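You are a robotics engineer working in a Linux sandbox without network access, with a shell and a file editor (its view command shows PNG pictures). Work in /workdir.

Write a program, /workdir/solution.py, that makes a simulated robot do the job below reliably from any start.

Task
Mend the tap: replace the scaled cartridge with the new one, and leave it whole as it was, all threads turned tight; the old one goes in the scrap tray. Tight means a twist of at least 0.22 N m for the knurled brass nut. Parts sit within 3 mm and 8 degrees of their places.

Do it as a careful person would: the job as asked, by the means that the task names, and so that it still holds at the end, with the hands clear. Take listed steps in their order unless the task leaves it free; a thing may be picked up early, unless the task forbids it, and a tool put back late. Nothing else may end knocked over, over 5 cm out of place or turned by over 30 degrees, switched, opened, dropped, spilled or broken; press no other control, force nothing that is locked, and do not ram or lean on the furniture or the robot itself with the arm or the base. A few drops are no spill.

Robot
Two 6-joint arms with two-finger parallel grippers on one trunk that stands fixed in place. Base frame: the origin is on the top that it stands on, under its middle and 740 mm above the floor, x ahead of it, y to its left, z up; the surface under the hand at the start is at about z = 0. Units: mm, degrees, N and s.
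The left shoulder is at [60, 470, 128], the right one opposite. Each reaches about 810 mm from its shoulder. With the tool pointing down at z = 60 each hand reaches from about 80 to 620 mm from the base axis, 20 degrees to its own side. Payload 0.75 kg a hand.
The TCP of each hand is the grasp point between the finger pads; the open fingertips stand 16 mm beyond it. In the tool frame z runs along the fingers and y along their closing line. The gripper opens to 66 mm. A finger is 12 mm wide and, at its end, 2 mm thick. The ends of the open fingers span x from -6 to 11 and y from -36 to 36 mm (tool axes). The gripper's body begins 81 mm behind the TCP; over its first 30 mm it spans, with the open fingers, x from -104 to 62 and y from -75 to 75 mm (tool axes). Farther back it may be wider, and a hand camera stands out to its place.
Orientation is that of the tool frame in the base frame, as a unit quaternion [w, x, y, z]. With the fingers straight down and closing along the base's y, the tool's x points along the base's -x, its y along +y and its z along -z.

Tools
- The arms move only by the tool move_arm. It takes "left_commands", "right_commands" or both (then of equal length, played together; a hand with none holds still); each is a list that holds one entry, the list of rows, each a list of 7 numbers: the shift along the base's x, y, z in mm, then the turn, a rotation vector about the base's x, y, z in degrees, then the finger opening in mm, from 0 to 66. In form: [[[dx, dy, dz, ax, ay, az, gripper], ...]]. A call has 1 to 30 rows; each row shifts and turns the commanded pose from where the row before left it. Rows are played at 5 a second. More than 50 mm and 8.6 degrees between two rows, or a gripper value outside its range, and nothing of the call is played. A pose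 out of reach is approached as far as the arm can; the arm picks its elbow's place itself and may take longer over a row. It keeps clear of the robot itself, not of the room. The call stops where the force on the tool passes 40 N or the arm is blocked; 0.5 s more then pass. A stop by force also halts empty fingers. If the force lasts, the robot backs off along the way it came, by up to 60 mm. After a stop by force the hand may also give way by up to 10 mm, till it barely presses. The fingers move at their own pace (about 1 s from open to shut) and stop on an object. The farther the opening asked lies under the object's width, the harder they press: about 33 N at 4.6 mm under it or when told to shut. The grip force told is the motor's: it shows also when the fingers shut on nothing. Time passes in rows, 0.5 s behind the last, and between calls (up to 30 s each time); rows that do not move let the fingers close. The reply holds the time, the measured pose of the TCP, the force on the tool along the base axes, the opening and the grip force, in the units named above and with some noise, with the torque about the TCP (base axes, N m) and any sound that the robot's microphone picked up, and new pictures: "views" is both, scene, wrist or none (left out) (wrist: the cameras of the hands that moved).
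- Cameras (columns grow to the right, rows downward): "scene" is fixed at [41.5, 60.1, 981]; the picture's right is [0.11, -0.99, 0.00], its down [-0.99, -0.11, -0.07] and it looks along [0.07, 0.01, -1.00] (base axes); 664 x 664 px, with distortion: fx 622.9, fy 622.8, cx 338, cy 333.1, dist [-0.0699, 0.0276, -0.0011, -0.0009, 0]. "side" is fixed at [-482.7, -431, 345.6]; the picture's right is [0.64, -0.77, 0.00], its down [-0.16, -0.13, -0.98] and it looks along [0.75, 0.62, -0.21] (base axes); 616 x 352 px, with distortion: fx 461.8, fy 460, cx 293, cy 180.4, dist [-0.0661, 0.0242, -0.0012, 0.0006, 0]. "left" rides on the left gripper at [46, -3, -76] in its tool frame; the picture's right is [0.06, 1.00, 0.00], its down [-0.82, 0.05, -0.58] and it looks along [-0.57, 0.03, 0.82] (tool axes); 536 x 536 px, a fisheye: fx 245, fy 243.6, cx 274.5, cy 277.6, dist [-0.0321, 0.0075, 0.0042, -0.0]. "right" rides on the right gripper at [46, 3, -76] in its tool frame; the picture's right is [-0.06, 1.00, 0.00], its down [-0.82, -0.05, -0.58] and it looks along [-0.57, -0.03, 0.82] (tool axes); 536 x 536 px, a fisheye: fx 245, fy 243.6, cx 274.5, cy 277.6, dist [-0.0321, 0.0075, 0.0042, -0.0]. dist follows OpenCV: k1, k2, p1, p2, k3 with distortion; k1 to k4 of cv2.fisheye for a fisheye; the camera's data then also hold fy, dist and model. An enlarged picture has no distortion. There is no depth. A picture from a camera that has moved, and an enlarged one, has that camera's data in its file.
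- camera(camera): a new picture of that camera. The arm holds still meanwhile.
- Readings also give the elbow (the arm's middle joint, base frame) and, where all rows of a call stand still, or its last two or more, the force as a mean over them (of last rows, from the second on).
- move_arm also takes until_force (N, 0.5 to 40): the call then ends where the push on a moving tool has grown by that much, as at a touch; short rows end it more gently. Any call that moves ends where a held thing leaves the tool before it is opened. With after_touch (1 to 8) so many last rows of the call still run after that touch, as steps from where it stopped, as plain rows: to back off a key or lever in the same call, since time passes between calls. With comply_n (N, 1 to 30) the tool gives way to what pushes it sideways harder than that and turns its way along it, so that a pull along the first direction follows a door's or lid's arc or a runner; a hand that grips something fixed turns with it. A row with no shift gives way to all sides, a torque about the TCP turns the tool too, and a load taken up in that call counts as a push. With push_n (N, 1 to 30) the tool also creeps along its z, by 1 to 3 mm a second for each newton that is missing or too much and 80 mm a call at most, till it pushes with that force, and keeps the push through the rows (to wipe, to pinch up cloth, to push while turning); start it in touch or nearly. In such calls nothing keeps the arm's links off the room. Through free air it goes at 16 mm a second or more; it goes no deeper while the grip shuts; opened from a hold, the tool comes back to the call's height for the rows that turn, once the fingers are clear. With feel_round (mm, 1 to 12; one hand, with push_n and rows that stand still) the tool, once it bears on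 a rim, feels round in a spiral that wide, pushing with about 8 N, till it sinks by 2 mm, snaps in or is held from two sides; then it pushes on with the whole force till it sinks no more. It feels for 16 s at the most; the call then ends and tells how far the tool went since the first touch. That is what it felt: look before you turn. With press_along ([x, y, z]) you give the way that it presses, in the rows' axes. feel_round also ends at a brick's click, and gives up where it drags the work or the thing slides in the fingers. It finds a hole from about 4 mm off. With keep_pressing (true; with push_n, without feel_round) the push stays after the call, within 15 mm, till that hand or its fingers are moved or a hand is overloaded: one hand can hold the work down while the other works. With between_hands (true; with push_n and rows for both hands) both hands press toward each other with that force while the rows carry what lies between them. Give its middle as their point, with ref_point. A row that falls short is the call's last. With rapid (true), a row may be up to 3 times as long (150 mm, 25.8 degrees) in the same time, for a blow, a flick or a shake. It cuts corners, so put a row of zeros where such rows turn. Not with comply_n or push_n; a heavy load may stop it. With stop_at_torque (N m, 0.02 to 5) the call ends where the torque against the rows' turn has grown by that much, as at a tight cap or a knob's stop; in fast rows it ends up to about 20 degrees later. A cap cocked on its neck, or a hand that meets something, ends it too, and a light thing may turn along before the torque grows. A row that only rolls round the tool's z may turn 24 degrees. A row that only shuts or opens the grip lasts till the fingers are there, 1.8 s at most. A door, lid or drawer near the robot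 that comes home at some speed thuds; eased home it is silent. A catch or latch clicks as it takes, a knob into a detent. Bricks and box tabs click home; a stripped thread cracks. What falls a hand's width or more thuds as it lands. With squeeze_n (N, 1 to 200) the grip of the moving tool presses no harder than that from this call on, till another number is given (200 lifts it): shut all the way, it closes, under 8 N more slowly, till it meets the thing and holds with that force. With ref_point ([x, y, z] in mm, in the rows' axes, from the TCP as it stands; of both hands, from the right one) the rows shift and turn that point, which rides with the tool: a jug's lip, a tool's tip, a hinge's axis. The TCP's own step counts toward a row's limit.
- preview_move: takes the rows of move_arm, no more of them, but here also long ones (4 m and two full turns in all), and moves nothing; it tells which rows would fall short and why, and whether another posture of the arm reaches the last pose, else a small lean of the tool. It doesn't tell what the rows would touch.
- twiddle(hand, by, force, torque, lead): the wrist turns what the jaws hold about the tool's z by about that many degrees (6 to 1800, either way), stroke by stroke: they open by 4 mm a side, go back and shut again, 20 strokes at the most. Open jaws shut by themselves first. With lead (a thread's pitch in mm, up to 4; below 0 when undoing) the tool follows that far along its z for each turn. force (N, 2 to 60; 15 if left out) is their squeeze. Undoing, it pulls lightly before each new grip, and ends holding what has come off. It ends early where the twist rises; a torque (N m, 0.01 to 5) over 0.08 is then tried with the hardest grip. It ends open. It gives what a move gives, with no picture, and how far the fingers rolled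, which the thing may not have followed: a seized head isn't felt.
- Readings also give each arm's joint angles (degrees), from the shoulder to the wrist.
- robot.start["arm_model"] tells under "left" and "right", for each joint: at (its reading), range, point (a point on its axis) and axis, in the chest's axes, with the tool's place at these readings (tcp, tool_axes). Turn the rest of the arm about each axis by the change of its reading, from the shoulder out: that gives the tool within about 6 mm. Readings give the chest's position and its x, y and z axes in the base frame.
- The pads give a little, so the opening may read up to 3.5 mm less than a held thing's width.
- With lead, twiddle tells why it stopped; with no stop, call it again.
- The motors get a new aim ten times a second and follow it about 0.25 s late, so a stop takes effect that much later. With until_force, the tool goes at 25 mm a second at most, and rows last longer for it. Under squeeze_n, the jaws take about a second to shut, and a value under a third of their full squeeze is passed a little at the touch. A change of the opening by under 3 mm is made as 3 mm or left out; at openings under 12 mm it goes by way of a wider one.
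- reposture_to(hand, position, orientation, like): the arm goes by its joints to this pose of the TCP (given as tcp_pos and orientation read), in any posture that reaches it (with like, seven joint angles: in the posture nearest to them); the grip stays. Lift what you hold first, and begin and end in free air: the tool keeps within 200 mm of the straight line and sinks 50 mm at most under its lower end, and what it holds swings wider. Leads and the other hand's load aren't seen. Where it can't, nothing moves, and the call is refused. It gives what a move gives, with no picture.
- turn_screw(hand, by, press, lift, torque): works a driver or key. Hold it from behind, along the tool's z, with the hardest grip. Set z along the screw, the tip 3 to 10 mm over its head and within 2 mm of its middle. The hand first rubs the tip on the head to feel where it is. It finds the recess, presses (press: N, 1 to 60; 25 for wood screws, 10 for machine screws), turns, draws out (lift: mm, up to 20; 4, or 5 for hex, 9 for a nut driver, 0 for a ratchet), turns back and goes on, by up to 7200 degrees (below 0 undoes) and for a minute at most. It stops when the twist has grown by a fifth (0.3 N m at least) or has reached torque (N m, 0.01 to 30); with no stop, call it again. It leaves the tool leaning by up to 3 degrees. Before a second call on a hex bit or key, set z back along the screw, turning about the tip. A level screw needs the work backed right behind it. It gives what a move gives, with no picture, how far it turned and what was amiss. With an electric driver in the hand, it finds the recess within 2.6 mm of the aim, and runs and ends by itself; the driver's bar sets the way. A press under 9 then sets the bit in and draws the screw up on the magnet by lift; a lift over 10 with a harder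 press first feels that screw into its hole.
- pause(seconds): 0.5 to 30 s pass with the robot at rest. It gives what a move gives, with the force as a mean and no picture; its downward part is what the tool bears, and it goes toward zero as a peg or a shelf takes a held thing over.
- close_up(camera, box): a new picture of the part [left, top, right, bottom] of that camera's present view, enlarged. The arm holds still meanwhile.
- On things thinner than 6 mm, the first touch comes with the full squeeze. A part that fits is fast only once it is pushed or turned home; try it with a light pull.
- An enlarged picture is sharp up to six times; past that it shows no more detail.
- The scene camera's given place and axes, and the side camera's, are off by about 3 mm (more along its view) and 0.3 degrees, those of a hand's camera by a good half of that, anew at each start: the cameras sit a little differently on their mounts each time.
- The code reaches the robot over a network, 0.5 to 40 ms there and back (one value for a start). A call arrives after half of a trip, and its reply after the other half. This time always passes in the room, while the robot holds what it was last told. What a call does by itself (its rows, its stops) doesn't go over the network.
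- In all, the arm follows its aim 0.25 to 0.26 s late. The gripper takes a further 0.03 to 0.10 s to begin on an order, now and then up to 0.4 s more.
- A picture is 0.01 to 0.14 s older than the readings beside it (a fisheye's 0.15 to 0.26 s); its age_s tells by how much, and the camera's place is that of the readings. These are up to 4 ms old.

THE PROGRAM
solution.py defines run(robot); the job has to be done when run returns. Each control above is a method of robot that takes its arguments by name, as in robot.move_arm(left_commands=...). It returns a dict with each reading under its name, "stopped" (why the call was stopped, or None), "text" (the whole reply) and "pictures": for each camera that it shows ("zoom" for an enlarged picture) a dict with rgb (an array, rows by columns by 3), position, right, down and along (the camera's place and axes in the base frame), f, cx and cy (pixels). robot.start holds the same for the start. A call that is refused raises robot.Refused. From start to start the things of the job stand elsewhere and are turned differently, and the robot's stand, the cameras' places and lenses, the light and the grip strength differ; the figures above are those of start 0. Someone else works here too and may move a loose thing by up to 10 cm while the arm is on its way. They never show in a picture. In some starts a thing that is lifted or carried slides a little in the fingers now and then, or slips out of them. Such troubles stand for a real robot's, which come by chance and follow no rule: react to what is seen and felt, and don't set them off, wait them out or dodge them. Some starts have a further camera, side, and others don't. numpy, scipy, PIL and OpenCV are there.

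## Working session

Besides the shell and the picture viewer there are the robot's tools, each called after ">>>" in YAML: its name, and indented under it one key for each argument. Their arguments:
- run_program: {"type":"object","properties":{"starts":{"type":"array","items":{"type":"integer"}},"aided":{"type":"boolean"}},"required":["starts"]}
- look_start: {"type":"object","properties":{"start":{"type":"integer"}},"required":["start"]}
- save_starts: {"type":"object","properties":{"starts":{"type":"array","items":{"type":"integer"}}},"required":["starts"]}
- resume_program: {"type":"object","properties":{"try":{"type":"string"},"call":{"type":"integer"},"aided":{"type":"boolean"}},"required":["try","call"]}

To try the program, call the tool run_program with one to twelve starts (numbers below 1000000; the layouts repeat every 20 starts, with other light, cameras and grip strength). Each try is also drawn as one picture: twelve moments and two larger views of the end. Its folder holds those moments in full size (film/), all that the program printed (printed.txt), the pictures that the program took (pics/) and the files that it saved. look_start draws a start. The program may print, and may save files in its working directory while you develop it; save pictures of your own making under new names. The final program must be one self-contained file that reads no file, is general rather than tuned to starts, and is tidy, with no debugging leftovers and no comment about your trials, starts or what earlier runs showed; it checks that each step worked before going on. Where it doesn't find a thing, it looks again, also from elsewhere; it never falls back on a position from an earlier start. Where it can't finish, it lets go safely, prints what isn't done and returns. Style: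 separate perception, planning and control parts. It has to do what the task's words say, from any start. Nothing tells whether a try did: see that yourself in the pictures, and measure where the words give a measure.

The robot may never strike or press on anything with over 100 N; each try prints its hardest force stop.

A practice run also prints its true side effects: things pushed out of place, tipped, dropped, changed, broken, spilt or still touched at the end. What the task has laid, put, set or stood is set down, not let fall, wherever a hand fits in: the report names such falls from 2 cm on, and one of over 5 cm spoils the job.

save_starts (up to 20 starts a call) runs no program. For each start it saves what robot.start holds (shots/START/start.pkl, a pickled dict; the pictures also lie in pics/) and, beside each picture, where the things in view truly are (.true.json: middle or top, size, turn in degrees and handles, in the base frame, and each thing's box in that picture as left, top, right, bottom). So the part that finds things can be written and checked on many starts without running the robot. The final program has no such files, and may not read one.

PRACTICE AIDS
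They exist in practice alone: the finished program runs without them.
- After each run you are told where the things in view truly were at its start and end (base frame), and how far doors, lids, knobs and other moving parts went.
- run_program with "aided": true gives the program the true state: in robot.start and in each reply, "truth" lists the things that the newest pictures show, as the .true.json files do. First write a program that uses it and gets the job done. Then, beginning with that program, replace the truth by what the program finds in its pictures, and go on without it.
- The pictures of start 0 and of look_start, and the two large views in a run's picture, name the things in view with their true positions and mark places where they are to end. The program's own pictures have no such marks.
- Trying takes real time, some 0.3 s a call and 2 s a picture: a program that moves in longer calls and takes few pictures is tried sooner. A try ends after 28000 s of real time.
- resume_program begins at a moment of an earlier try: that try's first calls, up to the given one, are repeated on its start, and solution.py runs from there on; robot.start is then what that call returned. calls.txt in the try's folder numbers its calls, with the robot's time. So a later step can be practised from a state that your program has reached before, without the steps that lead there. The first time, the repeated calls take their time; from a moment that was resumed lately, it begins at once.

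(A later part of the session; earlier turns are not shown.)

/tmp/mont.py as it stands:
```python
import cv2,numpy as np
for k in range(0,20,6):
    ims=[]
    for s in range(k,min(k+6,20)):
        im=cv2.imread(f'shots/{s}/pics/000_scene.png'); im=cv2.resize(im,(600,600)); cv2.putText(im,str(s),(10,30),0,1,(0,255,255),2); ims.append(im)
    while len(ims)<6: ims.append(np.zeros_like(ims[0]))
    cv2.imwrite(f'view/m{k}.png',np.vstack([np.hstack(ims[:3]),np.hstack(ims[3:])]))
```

```bash
cd /workdir; cat dev/efit.py; cat dev/models.py; cat dev/bfit.py; cat solution.py; cat mont.py dev/sh.py
```

```text
from base import *
from scipy.ndimage import map_coordinates
def expm(x): return T(rv(x[3:]),x[:3])
def logm(M): return np.r_[M[:3,3],logr(M[:3,:3])]
ANY,WARM,BLUE,RED,GREY,DARK=range(6)
CUES=np.array([[0,0,0],[1,-.3,-.7],[-.8,-.2,1],[1,-.8,-.2],[0,0,0],[-.33,-.33,-.33]])
class Rim:
    def __init__(s,r,z,cue=ANY,at=(0,0),n=60,sign=1,name=None): s.r,s.z,s.cue,s.at,s.n,s.sign,s.name=r,z,cue,at,n,sign,name
    def trace(s,eye):
        a=np.linspace(0,2*np.pi,s.n,endpoint=False); u=np.c_[np.cos(a),np.sin(a),0*a]
        return u*s.r+[*s.at,s.z],np.c_[-u[:,1],u[:,0],0*a],u*s.sign
class Wall:
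    def __init__(s,r,z0,z1,cue=ANY,n=10,name=None): s.r,s.z0,s.z1,s.cue,s.n,s.name=r,z0,z1,cue,n,name
    def trace(s,eye):
        d=np.hypot(*eye[:2])
        if d<s.r*1.05: return [np.zeros((0,3))]*3
        a=np.repeat(np.arctan2(eye[1],eye[0])+np.array([-1,1])*np.arccos(s.r/d),s.n); u=np.c_[np.cos(a),np.sin(a),0*a]
        p=u*s.r; p[:,2]=np.tile(np.linspace(s.z0,s.z1,s.n),2)
        return p,np.tile([0,0,1.],(2*s.n,1)),u
class Side:
    def __init__(s,ax,sg,h,l,z0,z1,cue,n=30,name=None): s.__dict__.update(locals())
    def trace(s,eye):
        p=np.zeros((s.n,3)); p[:,s.ax]=s.sg*s.h; p[:,1-s.ax]=np.linspace(-.93,.93,s.n)*s.l; p[:,2]=s.z0 if eye[s.ax]*s.sg>s.h else s.z1
        t=np.zeros((s.n,3)); t[:,1-s.ax]=1; o=np.zeros((s.n,3)); o[:,s.ax]=s.sg
        return p,t,o
def lathe(zs,ro,ri=None):
    def f(Q):
        r=np.hypot(Q[...,0],Q[...,1]); z=Q[...,2]
        m=r<np.interp(z,zs,ro,-1,-1)-0.4
        return m&(z<zs[-1]-0.3) if ri is None else m&(r>np.interp(z,zs,ri)+0.4)&(z<zs[-1]-0.3)
    return f
def box(lo,hi): return lambda Q:((Q>lo)&(Q<hi)).all(-1)
class Model:
    def __init__(s,edges,solids): s.edges,s.solids=edges,solids
    def __add__(s,o): return Model(s.edges+o.edges,s.solids+o.solids)
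    def outline(s,eye,extra=()):
        tr=[e.trace(eye) for e in s.edges]; P,Tn,O=[np.concatenate(x) for x in zip(*tr)]
        g=np.concatenate([np.full(len(t[0]),i) for i,t in enumerate(tr)])
        d=eye-P; L=np.linalg.norm(d,axis=1); st=np.r_[np.arange(.6,10,.6),np.arange(10,200,2.)]
        Q=P+(d/L[:,None])*np.minimum(st[:,None],L)[...,None]; ok=np.ones(len(P),bool)
        for f in list(s.solids)+list(extra): ok&=~f(Q).any(0)
        return P[ok],Tn[ok],O[ok],g[ok]
def smooth(c):
    if not hasattr(c,'sm'): c.sm=cv2.GaussianBlur(c.rgb.astype(np.float32),(0,0),0.7)
    return c.sm
def peaks(c,uv,n,cue,reach,K=4):
    R=int(np.ceil(reach.max()))+3; s=np.arange(-R,R+.1,.5); t=np.c_[-n[:,1],n[:,0]]
    pr=0
    for k in(-1.5,0,1.5):
        G=(uv[:,None]+s[None,:,None]*n[:,None]+k*t[:,None]).astype(np.float32)
        pr=pr+cv2.remap(smooth(c),G[...,0],G[...,1],cv2.INTER_LINEAR,borderMode=cv2.BORDER_REPLICATE)/3
    lum=pr.mean(-1); lo=cv2.blur(lum,(13,1))+12
    gr=(pr[:,:-4]-pr[:,4:])/lo[:,2:-2,None]; s=s[2:-2]; gl=gr.mean(-1)
    mag=np.sqrt(gl**2+6*((gr-gl[...,None])**2).sum(-1))
    ch=pr/(lum[...,None]+12); dch=((ch[:,:-4]-ch[:,4:])*CUES[cue][:,None]).sum(-1)
    col=np.isin(cue,(WARM,BLUE,RED))[:,None]
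    mag=np.where(col,np.maximum(dch,0),mag); mag=np.where((cue==DARK)[:,None],np.maximum(-gl,0),mag)
    a,b,e=mag[:,:-2],mag[:,1:-1],mag[:,2:]; s=s[1:-1]
    v=np.where((b>a)&(b>=e)&(abs(s)<=reach[:,None]),b,0); i=np.argsort(-v,1)[:,:K]; tk=lambda x:np.take_along_axis(x,i,1)
    pos=s[i]+.25*np.clip((tk(a)-tk(e))/(tk(a)-2*tk(b)+tk(e)-1e-9),-1,1); v=tk(v)
    return pos,v**2/(v**2+0.07**2)
def gather(cams,model,M,cov,extra=(),floor=2.,cap=22):
    eye=inv(M)[:3,3]; P,Tn,O,g=model.outline(eye,extra); cue=np.array([e.cue for e in model.edges])[g]; out=[]
    for c in cams:
        f=lambda X:c.pix(app(M,X)); uv=f(P); H,W=c.rgb.shape[:2]
        ok=(uv>3).all(1)&(uv<[W-4,H-4]).all(1)&(app(M,P)[:,2]>10)
        if c.model=='fisheye': ok&=np.linalg.norm(uv-c.c,axis=1)<262
        if not ok.any(): continue
        p,uv=P[ok],uv[ok]; t=f(p+.05*Tn[ok])-uv; t/=np.linalg.norm(t,axis=1)[:,None]+1e-12; n=np.c_[-t[:,1],t[:,0]]
        n*=np.where(((f(p+.05*O[ok])-uv)*n).sum(1)<0,-1,1)[:,None]
        G=np.stack([((f(p+.01*e)-uv)*n).sum(1)/.01 for e in np.eye(3)],1); J=np.c_[G,np.radians(np.cross(p,G))]
        reach=np.clip(2.5*np.sqrt(((J@cov)*J).sum(1)),floor,cap)
        pos,st=peaks(c,uv,n,cue[ok],reach); out.append((J,pos,st,g[ok],O[ok],uv,n))
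    return [np.concatenate(x) for x in zip(*out)] if out else None
def solve(J,pos,st,e0,info,starts,sigs,noise=1.0):
    X=starts
    for sg in sigs:
        r=pos[None]-(X@J.T)[...,None]; l=st[None]*np.exp(-.5*(r/sg)**2); w=l/(l.sum(-1,keepdims=True)+0.15)
        W=w.sum(-1)/max(noise,sg)**2; b=(w*pos[None]).sum(-1)/max(noise,sg)**2
        H=np.einsum('mi,ij,ik->mjk',W,J,J,optimize=True)+info; X=np.linalg.solve(H,(b@J-info@e0)[...,None])[...,0]
    r=pos[None]-(X@J.T)[...,None]; l=(st[None]*np.exp(-.5*(r/sg)**2)).max(-1); d=X+e0
    k=np.argmax(l.sum(1)-((d@info)*d).sum(1)); return X[k],H[k]-info,l[k]
def fit(cams,model,M,cov,extra=(),tries=48):
    M0=M; info=np.linalg.inv(cov); rng=np.random.default_rng(0); search=cov
    for rnd in range(3):
        D=gather(cams,model,M,search,extra,floor=(4,4,2.5)[rnd])
        if D is None: return M,np.zeros((6,6)),0,None
        st=np.vstack([np.zeros(6),rng.multivariate_normal(np.zeros(6),search,tries if rnd==0 else 8)]) if rnd<2 else np.zeros((1,6))
        x,H,l=solve(*D[:3],logm(inv(M0)@M),info,st,[(5,4,3,3,2,2,1.5,1.5,1,1,1),(2,2,1.5,1,1,.8,.8),(1,.8,.7,.7,.7)][rnd])
        M=M@expm(x); search=np.linalg.inv(H/25+info)
    return M,H,l.mean(),D
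def draw(c,model,M,S=1,im=None,col=(255,0,255),extra=()):
    if im is None: im=cv2.resize(c.rgb[...,::-1],None,fx=S,fy=S,interpolation=cv2.INTER_CUBIC)
    P=model.outline(inv(M)[:3,3],extra)[0]
    for u in c.pix(app(M,P)):
        if np.all(abs(u)<5000): cv2.circle(im,tuple(np.round(((u+.5)*S-.5)*8).astype(int)),6,col,-1,cv2.LINE_AA,3)
    return im
def bundle(views,fixed=(),prior=0.05):
    """views: (cams, model, M). Prints the radial and height corrections of each named edge."""
    names=sorted({e.name for _,m,_ in views for e in m.edges if e.name}); n=len(names); rows=[]
    for v,(cams,m,M) in enumerate(views):
        J,pos,st,g,O,uv,nn=gather(cams,m,M,np.eye(6)*1e-4,floor=3); A=np.zeros((len(J),2*n+6*len(views))); A[:,2*n+6*v:2*n+6*v+6]=J
        for i,e in enumerate(m.edges):
            if e.name:
                k=names.index(e.name); s=g==i; A[s,2*k]=(J[s,:3]*O[s]).sum(1)*getattr(e,'sign',1); A[s,2*k+1]=J[s,2]
        rows.append((A,pos,st))
    A,pos,st=[np.concatenate(x) for x in zip(*rows)]; info=np.eye(A.shape[1])*prior
    for f in fixed: info[2*names.index(f[0])+f[1],2*names.index(f[0])+f[1]]=1e6
    x=np.zeros(A.shape[1])
    for sg in(2,1.5,1.5,1,1,1,.7,.7,.7,.5,.5):
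        r=pos-(A@x)[:,None]; l=st*np.exp(-.5*(r/sg)**2); w=l/(l.sum(-1,keepdims=True)+0.15); W=w.sum(1)
        H=A.T@(A*W[:,None])+info; x=np.linalg.solve(H,A.T@(w*pos).sum(1))
    sd=np.sqrt(np.diag(np.linalg.inv(H)))*.5
    for k,nm in enumerate(names):
        s=A[:,2*k]!=0; print(f'{nm:10s} dr {x[2*k]:6.2f} ±{sd[2*k]:.2f} dz {x[2*k+1]:6.2f} ±{sd[2*k+1]:.2f} support {l.max(1)[s].mean():.2f} n {s.sum()}')
    return dict(zip(names,x[:2*n].reshape(-1,2))),x[2*n:].reshape(-1,6)
def update(models,res):
    done=set()
    for m in models:
        for e in m.edges:
            if e.name in res and id(e) not in done:
                done.add(id(e)); dr,dz=res[e.name]
                if isinstance(e,Rim): e.r+=dr; e.z+=dz
                elif isinstance(e,Wall): e.r+=dr
                elif isinstance(e,Side): e.h+=dr; e.z1+=dz
def show(models):
    seen=set()
    for m in models:
        for e in m.edges:
            if e.name and e.name not in seen:
                seen.add(e.name); print(e.name,*[f'{k}={getattr(e,k):.2f}' for k in('r','z','h','z1') if hasattr(e,k)],end='; ')
    print()
from efit import *
BOARD=Model([Side(0,s,45,60,.4,7.6,WARM,name='bx') for s in(-1,1)]+[Side(1,s,60,45,.4,7.6,WARM,name='by') for s in(-1,1)]
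  +[Rim(3.5,11,ANY,(i*33,j*48),10,name='screw') for i in(-1,1) for j in(-1,1)]+[Rim(29,11,ANY,name='flange')],
  [lathe([8,58],[26,26]),lambda Q:(abs(Q[...,0])<17)&(Q[...,1]>0)&(Q[...,1]<125)&(abs(Q[...,2]-38-.2*Q[...,1])<16)])
DOME=Model([Rim(27,106,name='dome_sh')],[lathe([58,107,116],[26,26,18])])
LEVER=Model([Rim(16,144,name='lev_top'),Rim(20,118,name='lev_bot')],[lathe([117,139,145],[20,20,16.5]),box([-14,12,128],[14,88,157])])
from base import *
from scipy.ndimage import map_coordinates, gaussian_filter
BX,BY,BZ=44.6,59.6,7.6
SX,SY,SZ,SR=33,48,11,3
def board_edges(eye,g=None):
    bx,by,bz,sx,sy,sz,sr=g if g is not None else (BX,BY,BZ,SX,SY,SZ,SR)
    P=[];Tn=[];O=[];K=[]
    for ax,h,l in((0,bx,by),(1,by,bx)):
        for s in(-1,1):
            t=np.linspace(-0.93,0.93,40)*l; p=np.zeros((40,3)); p[:,ax]=s*h; p[:,1-ax]=t; p[:,2]=0.4 if eye[ax]*s>h else bz
            tn=np.zeros((40,3)); tn[:,1-ax]=1; o=np.zeros((40,3)); o[:,ax]=s
            P.append(p);Tn.append(tn);O.append(o);K.append(np.zeros(40))
    a=np.linspace(0,2*np.pi,12,endpoint=False); u=np.c_[np.cos(a),np.sin(a),0*a]
    for i in(-1,1):
        for j in(-1,1):
            P.append(u*sr+[i*sx,j*sy,sz]); Tn.append(np.c_[-u[:,1],u[:,0],0*a]); O.append(-u); K.append(np.ones(12))
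    return [np.concatenate(x) for x in(P,Tn,O,K)]
def hidden(P,eye,top=145):
    t=np.linspace(0.01,1,120)[:,None,None]; Q=P+(eye-P)*t
    x,y,z=Q[...,0],Q[...,1],Q[...,2]; r=np.hypot(x,y)
    h=(r<np.where(z<116,30,23))&(z<top)
    h|=(abs(x)<17)&(y>0)&(y<125)&(z>25+0.15*y)&(z<52+0.25*y)
    if top>140: h|=(abs(x)<14)&(y>0)&(y<88)&(z>128)&(z<157)
    return h.any(0)
def chroma(c):
    if not hasattr(c,'ch'):
        f=gaussian_filter(c.rgb.astype(float),(0.7,0.7,0))+4
        c.ch=(f[...,0]-f[...,2]*0.5-f[...,1]*0.5)/f.sum(-1); c.lum=f.sum(-1)/3
    return c.ch
def expm(x): return T(rv(x[3:]),x[:3])
def measure(c,M,reach,g=None,top=145):
    eye=inv(M)[:3,3]; P,Tn,O,K=board_edges(eye,g); ok=~hidden(P,eye,top)
    uv=c.pix(app(M,P)); t=c.pix(app(M,P+0.1*Tn))-uv; t/=np.linalg.norm(t,axis=1)[:,None]; n=np.c_[-t[:,1],t[:,0]]
    n*=np.sign(((c.pix(app(M,P+0.1*O))-uv)*n).sum(1))[:,None]
    H,W=c.rgb.shape[:2]; ok&=(uv[:,0]>3)&(uv[:,1]>3)&(uv[:,0]<W-4)&(uv[:,1]<H-4)&(app(M,P)[:,2]>10)
    s=np.arange(-reach-1,reach+1.1,0.5); G=uv[:,None,None]+s[None,:,None,None]*n[:,None,None]+np.array([-1,0,1])[None,None,:,None]*t[:,None,None]
    pr=map_coordinates(chroma(c),[G[...,1],G[...,0]],order=1,mode='nearest').mean(-1)
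    d=pr[:,:-2]-pr[:,2:]; i=d[:,1:-1].argmax(1)+1; ar=np.arange(len(P))
    a,b,e=d[ar,i-1],d[ar,i],d[ar,i+1]; off=s[1:-1][i]+0.5*np.clip(0.5*(a-e)/(a-2*b+e-1e-9),-.5,.5)
    nv=ok.sum(); ok&=b>0.012
    if reach>5: ok&=K==0
    return np.nonzero(ok)[0],P[ok],n[ok],(uv+n*off[:,None])[ok],nv
def coarse(c,M,rad,top=145):
    eye=inv(M)[:3,3]; P,Tn,O,K=board_edges(eye); ok=~hidden(P,eye,top)&(K==0); P=P[ok];O=O[ok]
    ch=np.clip(gaussian_filter(chroma(c),1.5),0,0.12); best=(-1e9,None)
    A=app(M,P-4*O);B=app(M,P+4*O)
    for w in np.arange(-6,6.1,3):
      R0=rv(M[:3,2]*w); piv=M[:3,3]
      a0=(A-piv)@R0.T+piv;b0=(B-piv)@R0.T+piv
      for u in np.arange(-rad,rad+.1,0.75):
        for v in np.arange(-rad,rad+.1,0.75):
            z=piv/np.linalg.norm(piv); e1=np.cross(z,[0,1,0]);e1/=np.linalg.norm(e1);e2=np.cross(z,e1)
            R=rv(e1*u+e2*v); a=c.pix(a0@R.T); b=c.pix(b0@R.T)
            sc=(map_coordinates(ch,[a[:,1],a[:,0]],order=0)-map_coordinates(ch,[b[:,1],b[:,0]],order=0)).mean()
            if sc>best[0]: best=(sc,T(R)@T(R0,piv-R0@piv)@M)
    return best[1]
def fit(cams,M,reaches=(8,5,3,2,2),g=None,top=145,sig=(15,15,15,5,5,5)):
    M0=M.copy(); 
    for reach in reaches:
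        ms=[(c,)+measure(c,M,reach*(1 if c.model else 2),g,top) for c in cams]
        def res(M): return np.concatenate([((c.pix(app(M,P))-q)*n).sum(1)*(1 if c.model else 0.7) for c,_,P,n,q,_ in ms])
        for it in range(5):
            r=res(M); J=np.stack([(res(M@expm(np.eye(6)[k]*1e-3))-r)/1e-3 for k in range(6)],1)
            sc=max(0.25,reach/8); w=1/(1+(r/sc)**2)/0.5**2
            D=inv(M0)@M; e=np.r_[D[:3,3],logr(D[:3,:3])]; Pi=np.diag(1/np.array(sig,float)**2)
            H=J.T@(J*w[:,None])+Pi; M=M@expm(-np.linalg.solve(H,J.T@(w*r)+Pi@e))
    r=res(M); return M,np.linalg.inv(H),np.median(abs(r)),(abs(r)<0.7).sum()/sum(m[5] for m in ms),ms
def draw(c,M,top=145,S=1):
    im=cv2.resize(c.rgb[...,::-1],None,fx=S,fy=S); eye=inv(M)[:3,3]; P,Tn,O,K=board_edges(eye); ok=~hidden(P,eye,top)
    for u in c.pix(app(M,P[ok])): cv2.circle(im,tuple(np.round((u+.5)*S-.5).astype(int)),1,(255,0,255),-1)
    return im
import sys; sys.path.insert(0,'/workdir/dev')
from ex import *
def run(robot):
    L,R=resume(robot); x,y=221,50
    for dx,dy,yaw in [(0,0,90),(1,0,90),(2,0,90),(3,0,90),(0,1,90),(0,2,90),(0,-2,90),(0,-3,90),(0,0,84),(0,0,80)]:
        print('== try',dx,dy,yaw)
        L.go([x+dx,y+dy,166],yaw,n=8,tol=0.5)
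        L.shift([0,0,-48],n=16,until_force=8); L.st('in')
        L.truth(robot.camera(camera='side'),skip=('leaflet','tray','chrome','nut','ring'))
        L.shift([0,0,170-L.true[2,3]],n=8)
import sys,cv2,numpy as np
def montage(files,out,cols=3,size=500,labels=None):
    ims=[]
    for i,f in enumerate(files):
        im=cv2.imread(f) if isinstance(f,str) else f
        s=size/max(im.shape[:2]); im=cv2.resize(im,None,fx=s,fy=s,interpolation=cv2.INTER_AREA if s<1 else cv2.INTER_CUBIC)
        c=np.zeros((size,size,3),np.uint8); c[:im.shape[0],:im.shape[1]]=im[:size,:size]
        cv2.putText(c,labels[i] if labels else (f.split('/')[-1][:-4] if isinstance(f,str) else str(i)),(5,18),0,0.55,(0,255,255),1); ims.append(c)
    while len(ims)%cols: ims.append(np.zeros_like(ims[0]))
    cv2.imwrite(out,np.vstack([np.hstack(ims[i:i+cols]) for i in range(0,len(ims),cols)]))
if __name__=='__main__':
    montage(sys.argv[4:],sys.argv[1],int(sys.argv[2]),int(sys.argv[3]))
import sys,glob,pickle; sys.path.insert(0,'/workdir'); sys.path.insert(0,'/workdir/dev'); import mont,cv2,os
if os.path.exists('/workdir/view/b.png'): os.remove('/workdir/view/b.png')
d=sorted(glob.glob('/workdir/runs/*'))[-1]; S=pickle.load(open(d+'/shots.pkl','rb')); ims=[];lb=[]
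for s in S:
    if s['cam'] in('left','right') and len(sys.argv)>3: ims.append(s['full'].rgb[...,::-1].copy()); lb.append('')
    ims.append(s['zoom']['rgb'][...,::-1].copy()); lb.append(str(s['tag']))
mont.montage(ims,'/workdir/view/b.png',int(sys.argv[1]),int(sys.argv[2]),lb)
```

View /workdir/start0/pics/000_scene.png

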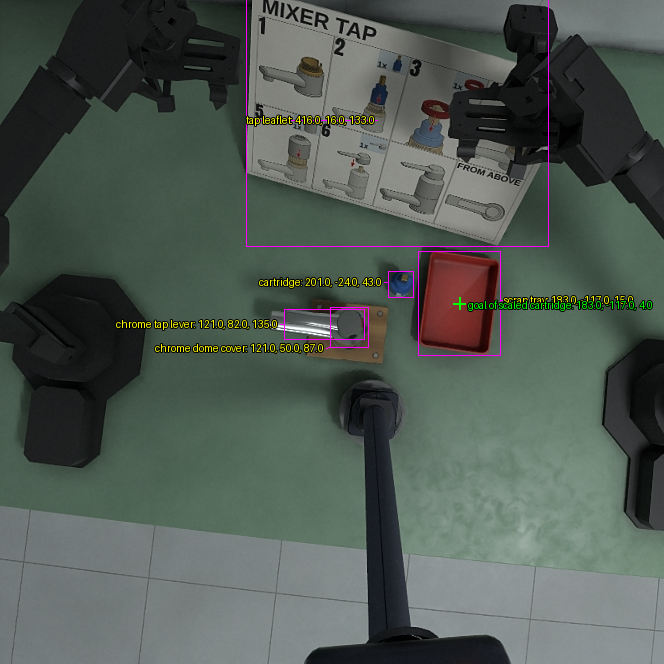

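View /workdir/view/b.png

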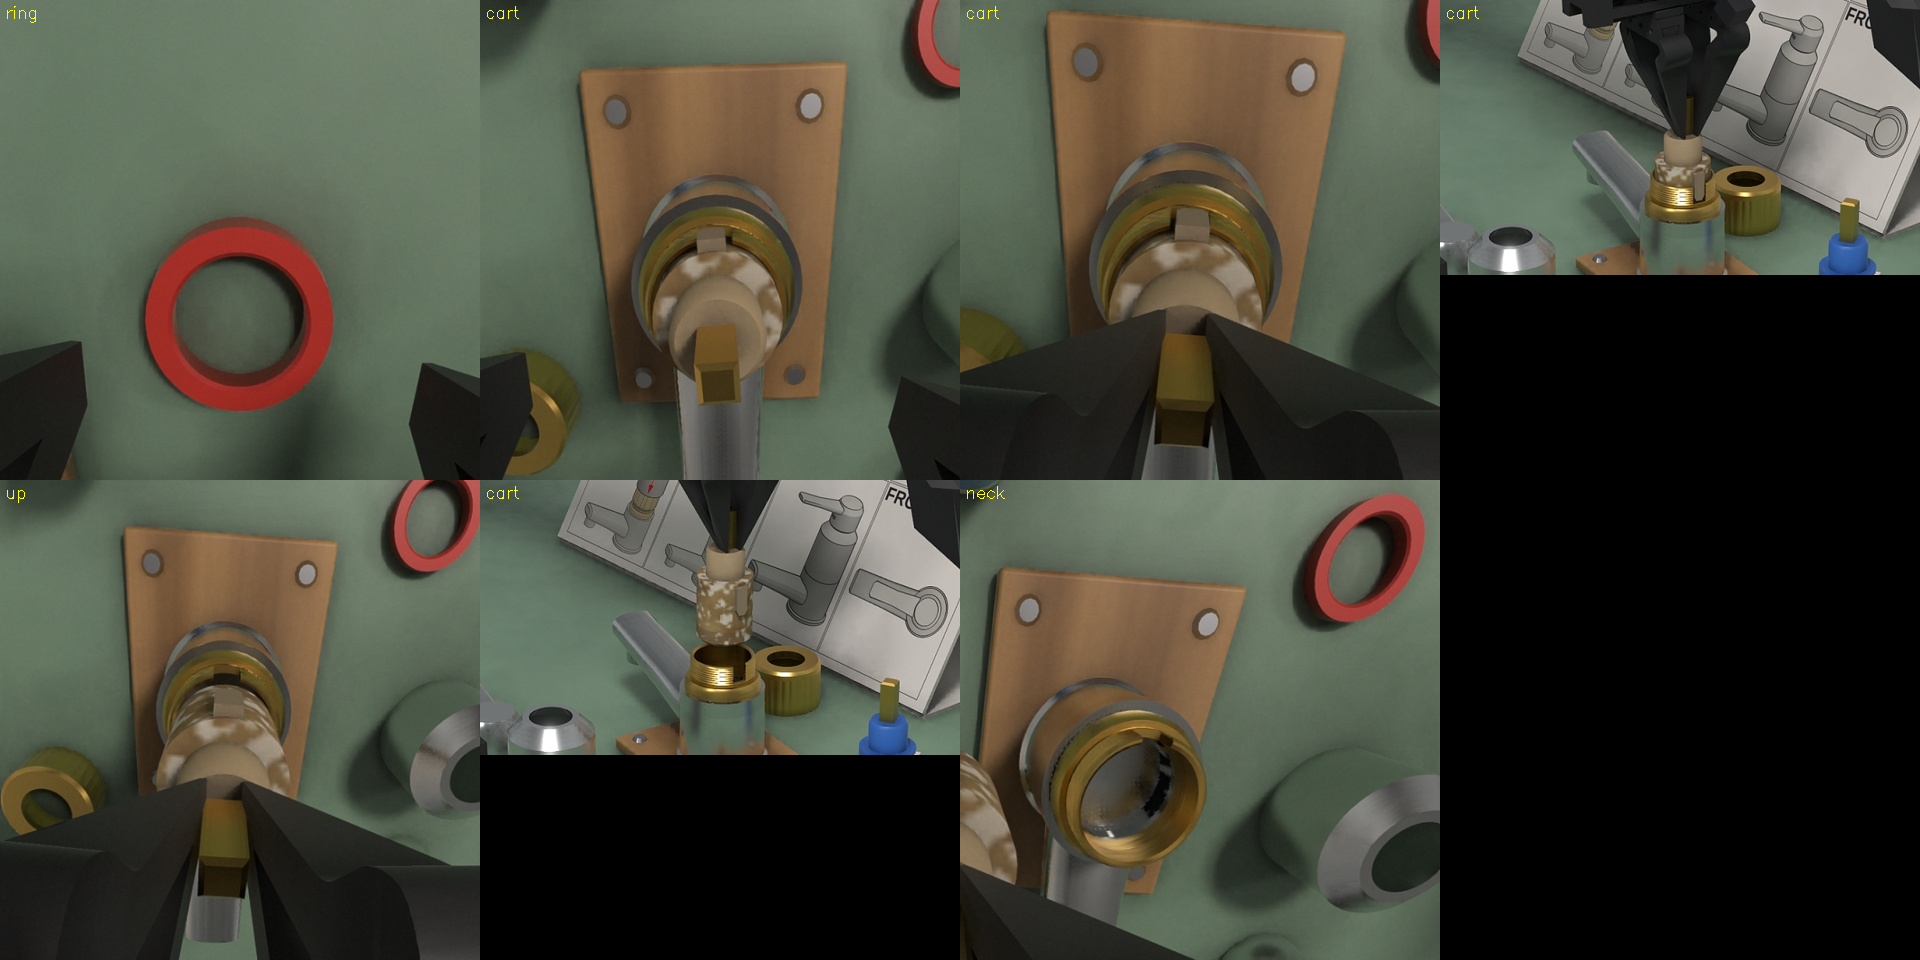

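```bash
cd /workdir; tail -60 runs/012_start4/printed.txt; tail -30 runs/012_start4/calls.txt; cat shots/4/pics/*scene*.true.json | head -80
```

```text
== try 0 0 90
go(7) t605.6 p[222.2  50.6 166.7] tilt[ 0.18 -0.15] yaw 90.3 F[0.8, -1.7, 0.1] M[-0.01, -0.02, -0.05] o7.9 f26.8 
in t609.3 p[221.2  50.1 126.2] tilt[ 0.58 -0.73] yaw 90.4 F[0.2, -1.5, 5.8] M[0.18, 0.12, -0.01] o7.9 f26.6 
   T cartridge [280.0, -47.0, 43.0] [35.0, 38.0, 86.0] yaw -145.0 tilt 0 [0.0, 86.0] 
   T scaled cartridge [221.0, 49.0, 91.0] [35.0, 38.0, 86.0] yaw 180.0 tilt 1 [48.0, 134.0] 
== try 1 0 90
go(7) t618.8 p[221.3  51.6 167.1] tilt[-0.14  0.18] yaw 90.1 F[-1.8, 2.6, -1.5] M[0.0, -0.05, 0.04] o7.9 f26.9 
in t622.5 p[220.9  51.3 126.6] tilt[ 0.09 -0.88] yaw 90.2 F[0.5, -0.5, 3.4] M[0.1, -0.02, 0.04] o7.9 f27.0 
   T cartridge [280.0, -47.0, 43.0] [35.0, 38.0, 86.0] yaw -145.0 tilt 0 [0.0, 86.0] 
   T scaled cartridge [221.0, 50.0, 92.0] [35.0, 38.0, 86.0] yaw 180.0 tilt 2 [48.0, 135.0] 
== try 2 0 90
go(7) t632.0 p[223.6  49.9 167.1] tilt[ 0.1  -0.07] yaw 90.0 F[-0.1, -2.0, -0.3] M[-0.06, -0.04, 0.04] o7.9 f27.3 
in t634.0 p[222.7  52.3 157.9] tilt[ 0.18 -0.47] yaw 90.1 F[-0.8, 3.6, -2.1] M[-0.03, -0.01, 0.04] o7.9 f27.1 stopped in row 7 (left hand): the force on the tool changed by as much as was asked; the commanded pose now lies on the row's line, as far along as the tool got
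   T cartridge [280.0, -47.0, 43.0] [35.0, 38.0, 86.0] yaw -145.0 tilt 0 [0.0, 86.0] 
   T scaled cartridge [223.0, 50.0, 123.0] [35.0, 38.0, 86.0] yaw 180.0 tilt 2 [79.0, 166.0] 
== try 3 0 90
go(7) t643.5 p[222.9  51.8 162.4] tilt[-0.37  0.75] yaw 89.9 F[0.2, -1.7, -3.4] M[-0.06, -0.06, 0.04] o7.9 f26.7 
in t647.2 p[221.5  51.6 128.4] tilt[ 0.09 -1.04] yaw 89.9 F[-1.2, -1.0, 3.0] M[0.11, 0.05, 0.04] o7.9 f26.8 
   T cartridge [280.0, -47.0, 43.0] [35.0, 38.0, 86.0] yaw -145.0 tilt 0 [0.0, 86.0] 
   T scaled cartridge [221.0, 50.0, 93.0] [35.0, 38.0, 86.0] yaw 180.0 tilt 2 [50.0, 137.0] 
== try 0 1 90
go(7) t656.8 p[220.8  51.1 165.8] tilt[0.03 0.02] yaw 89.8 F[2.0, -6.1, 0.5] M[0.04, 0.11, -0.05] o7.9 f27.3 
in t660.5 p[219.9  52.1 129.6] tilt[ 0.57 -1.21] yaw 89.9 F[1.4, -0.9, 3.7] M[0.04, 0.02, -0.01] o7.9 f27.0 
   T cartridge [280.0, -47.0, 43.0] [35.0, 38.0, 86.0] yaw -145.0 tilt 0 [0.0, 86.0] 
   T scaled cartridge [220.0, 50.0, 94.0] [35.0, 38.0, 86.0] yaw 180.0 tilt 3 [50.0, 138.0] 
== try 0 2 90
go(5) t667.2 p[220.9  51.8 166.4] tilt[0.03 0.02] yaw 89.8 F[1.7, -5.4, 0.4] M[0.04, 0.01, -0.01] o7.9 f26.7 
in t671.0 p[220.8  52.6 130.5] tilt[ 0.49 -1.45] yaw 89.9 F[-0.3, -2.5, 4.2] M[0.21, 0.05, -0.03] o7.9 f27.1 
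   T cartridge [280.0, -47.0, 43.0] [35.0, 38.0, 86.0] yaw -145.0 tilt 0 [0.0, 86.0] 
   T scaled cartridge [221.0, 50.0, 95.0] [35.0, 38.0, 86.0] yaw 180.0 tilt 3 [51.0, 139.0] 
== try 0 -2 90
go(7) t680.5 p[221.2  47.5 166. ] tilt[0.02 0.01] yaw 90.1 F[0.8, -0.1, -0.3] M[-0.06, -0.01, -0.02] o7.9 f26.8 
in t682.2 p[221.3  47.4 158.4] tilt[ 0.1  -0.39] yaw 90.0 F[0.5, -0.1, 1.5] M[-0.05, -0.01, -0.01] o7.9 f27.1 stopped in row 6 (left hand): the force on the tool changed by as much as was asked; the commanded pose now lies on the row's line, as far along as the tool got
   T cartridge [280.0, -47.0, 43.0] [35.0, 38.0, 86.0] yaw -145.0 tilt 0 [0.0, 86.0] 
   T scaled cartridge [221.0, 45.0, 123.0] [35.0, 38.0, 86.0] yaw 180.0 tilt 2 [79.0, 166.0] 
== try 0 -3 90
go(7) t691.8 p[220.2  47.7 164.2] tilt[-0.05  0.42] yaw 90.0 F[0.2, -1.1, -1.1] M[-0.04, -0.06, -0.04] o7.9 f27.2 
in t693.6 p[220.6  47.  158.2] tilt[ 0.1  -0.07] yaw 90.1 F[0.4, -0.4, 1.1] M[0.01, 0.01, 0.0] o7.9 f27.0 stopped in row 6 (left hand): the force on the tool changed by as much as was asked; the commanded pose now lies on the row's line, as far along as the tool got
   T cartridge [280.0, -47.0, 43.0] [35.0, 38.0, 86.0] yaw -145.0 tilt 0 [0.0, 86.0] 
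   T scaled cartridge [221.0, 45.0, 123.0] [35.0, 38.0, 86.0] yaw 180.0 tilt 2 [79.0, 166.0] 
== try 0 0 84
go(7) t703.1 p[220.   51.4 166.9] tilt[0.09 0.12] yaw 84.2 F[-1.6, 2.6, -2.0] M[-0.01, 0.0, -0.01] o7.9 f27.0 
in t705.2 p[219.4  50.7 157.4] tilt[-0.01 -0.28] yaw 83.8 F[-0.8, 3.8, -1.5] M[0.02, -0.02, 0.03] o7.9 f26.4 stopped in row 8 (left hand): the force on the tool changed by as much as was asked; the commanded pose now lies on the row's line, as far along as the tool got
   T cartridge [280.0, -47.0, 43.0] [35.0, 38.0, 86.0] yaw -145.0 tilt 0 [0.0, 86.0] 
   T scaled cartridge [219.0, 49.0, 122.0] [35.0, 38.0, 86.0] yaw 174.0 tilt 2 [79.0, 166.0] 
== try 0 0 80
go(7) t713.8 p[221.2  50.3 165.4] tilt[-0.13 -0.03] yaw 80.0 F[-0.5, -0.1, 0.8] M[-0.03, 0.01, 0.03] o7.9 f27.2 
in t717.0 p[221.   51.3 136.3] tilt[-0.13 -0.03] yaw 80.2 F[-1.9, 2.0, -3.2] M[-0.24, -0.11, 0.03] o7.9 f26.9 stopped in row 13 (left hand): the force on the tool changed by as much as was asked; the commanded pose now lies on the row's line, as far along as the tool got
   T cartridge [280.0, -47.0, 43.0] [35.0, 38.0, 86.0] yaw -145.0 tilt 0 [0.0, 86.0] 
   T scaled cartridge [221.0, 50.0, 101.0] [35.0, 38.0, 86.0] yaw 170.0 tilt 2 [57.0, 144.0] 
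349 687.2 s move_arm
350 688.1 s move_arm
351 689.1 s move_arm
352 690.0 s move_arm
353 690.9 s move_arm
354 691.8 s move_arm
355 693.6 s move_arm
356 693.6 s camera
357 695.7 s move_arm
358 696.6 s move_arm
359 697.6 s move_arm
360 698.5 s move_arm
361 699.4 s move_arm
362 700.3 s move_arm
363 701.3 s move_arm
364 702.2 s move_arm
365 703.1 s move_arm
366 705.2 s move_arm
367 705.2 s camera
368 707.4 s move_arm
369 708.3 s move_arm
370 709.2 s move_arm
371 710.1 s move_arm
372 711.0 s move_arm
373 712.0 s move_arm
374 712.9 s move_arm
375 713.8 s move_arm
376 717.0 s move_arm
377 717.0 s camera
378 719.1 s move_arm
{"time_s": 0.0, "things": [{"name": "cartridge", "centre": [280.0, -47.0, 43.0], "size": [35.0, 38.0, 86.0], "yaw": -145.0, "tilt": 0, "foot_top_z": [0.0, 86.0], "box": [333, 291, 350, 315]}, {"name": "chrome dome cover", "centre": [221.0, 50.0, 87.0], "size": [52.0, 52.0, 58.0], "yaw": -180.0, "tilt": 0, "foot_top_z": [58.0, 116.0], "box": [296, 325, 324, 356]}, {"name": "chrome tap lever", "centre": [221.0, 82.0, 135.0], "size": [40.0, 104.0, 37.0], "yaw": -180.0, "tilt": 0, "foot_top_z": [117.0, 154.0], "box": [261, 320, 318, 353]}, {"name": "scrap tray", "top": [211.0, -273.0, 4.0], "size": [136.0, 96.0], "yaw": -92.0}, {"name": "tap leaflet", "centre": [439.0, 258.0, 133.0], "size": [420.0, 193.0, 265.0], "yaw": -83.0, "tilt": 0, "foot_top_z": [0.0, 265.0], "box": [11, 162, 288, 377]}, {"name": "scrap tray", "centre": [211.0, -273.0, 15.0], "size": [150.0, 110.0, 30.0], "yaw": -92.0, "tilt": 0, "foot_top_z": [0.0, 30.0], "box": [411, 257, 494, 326]}]}
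```

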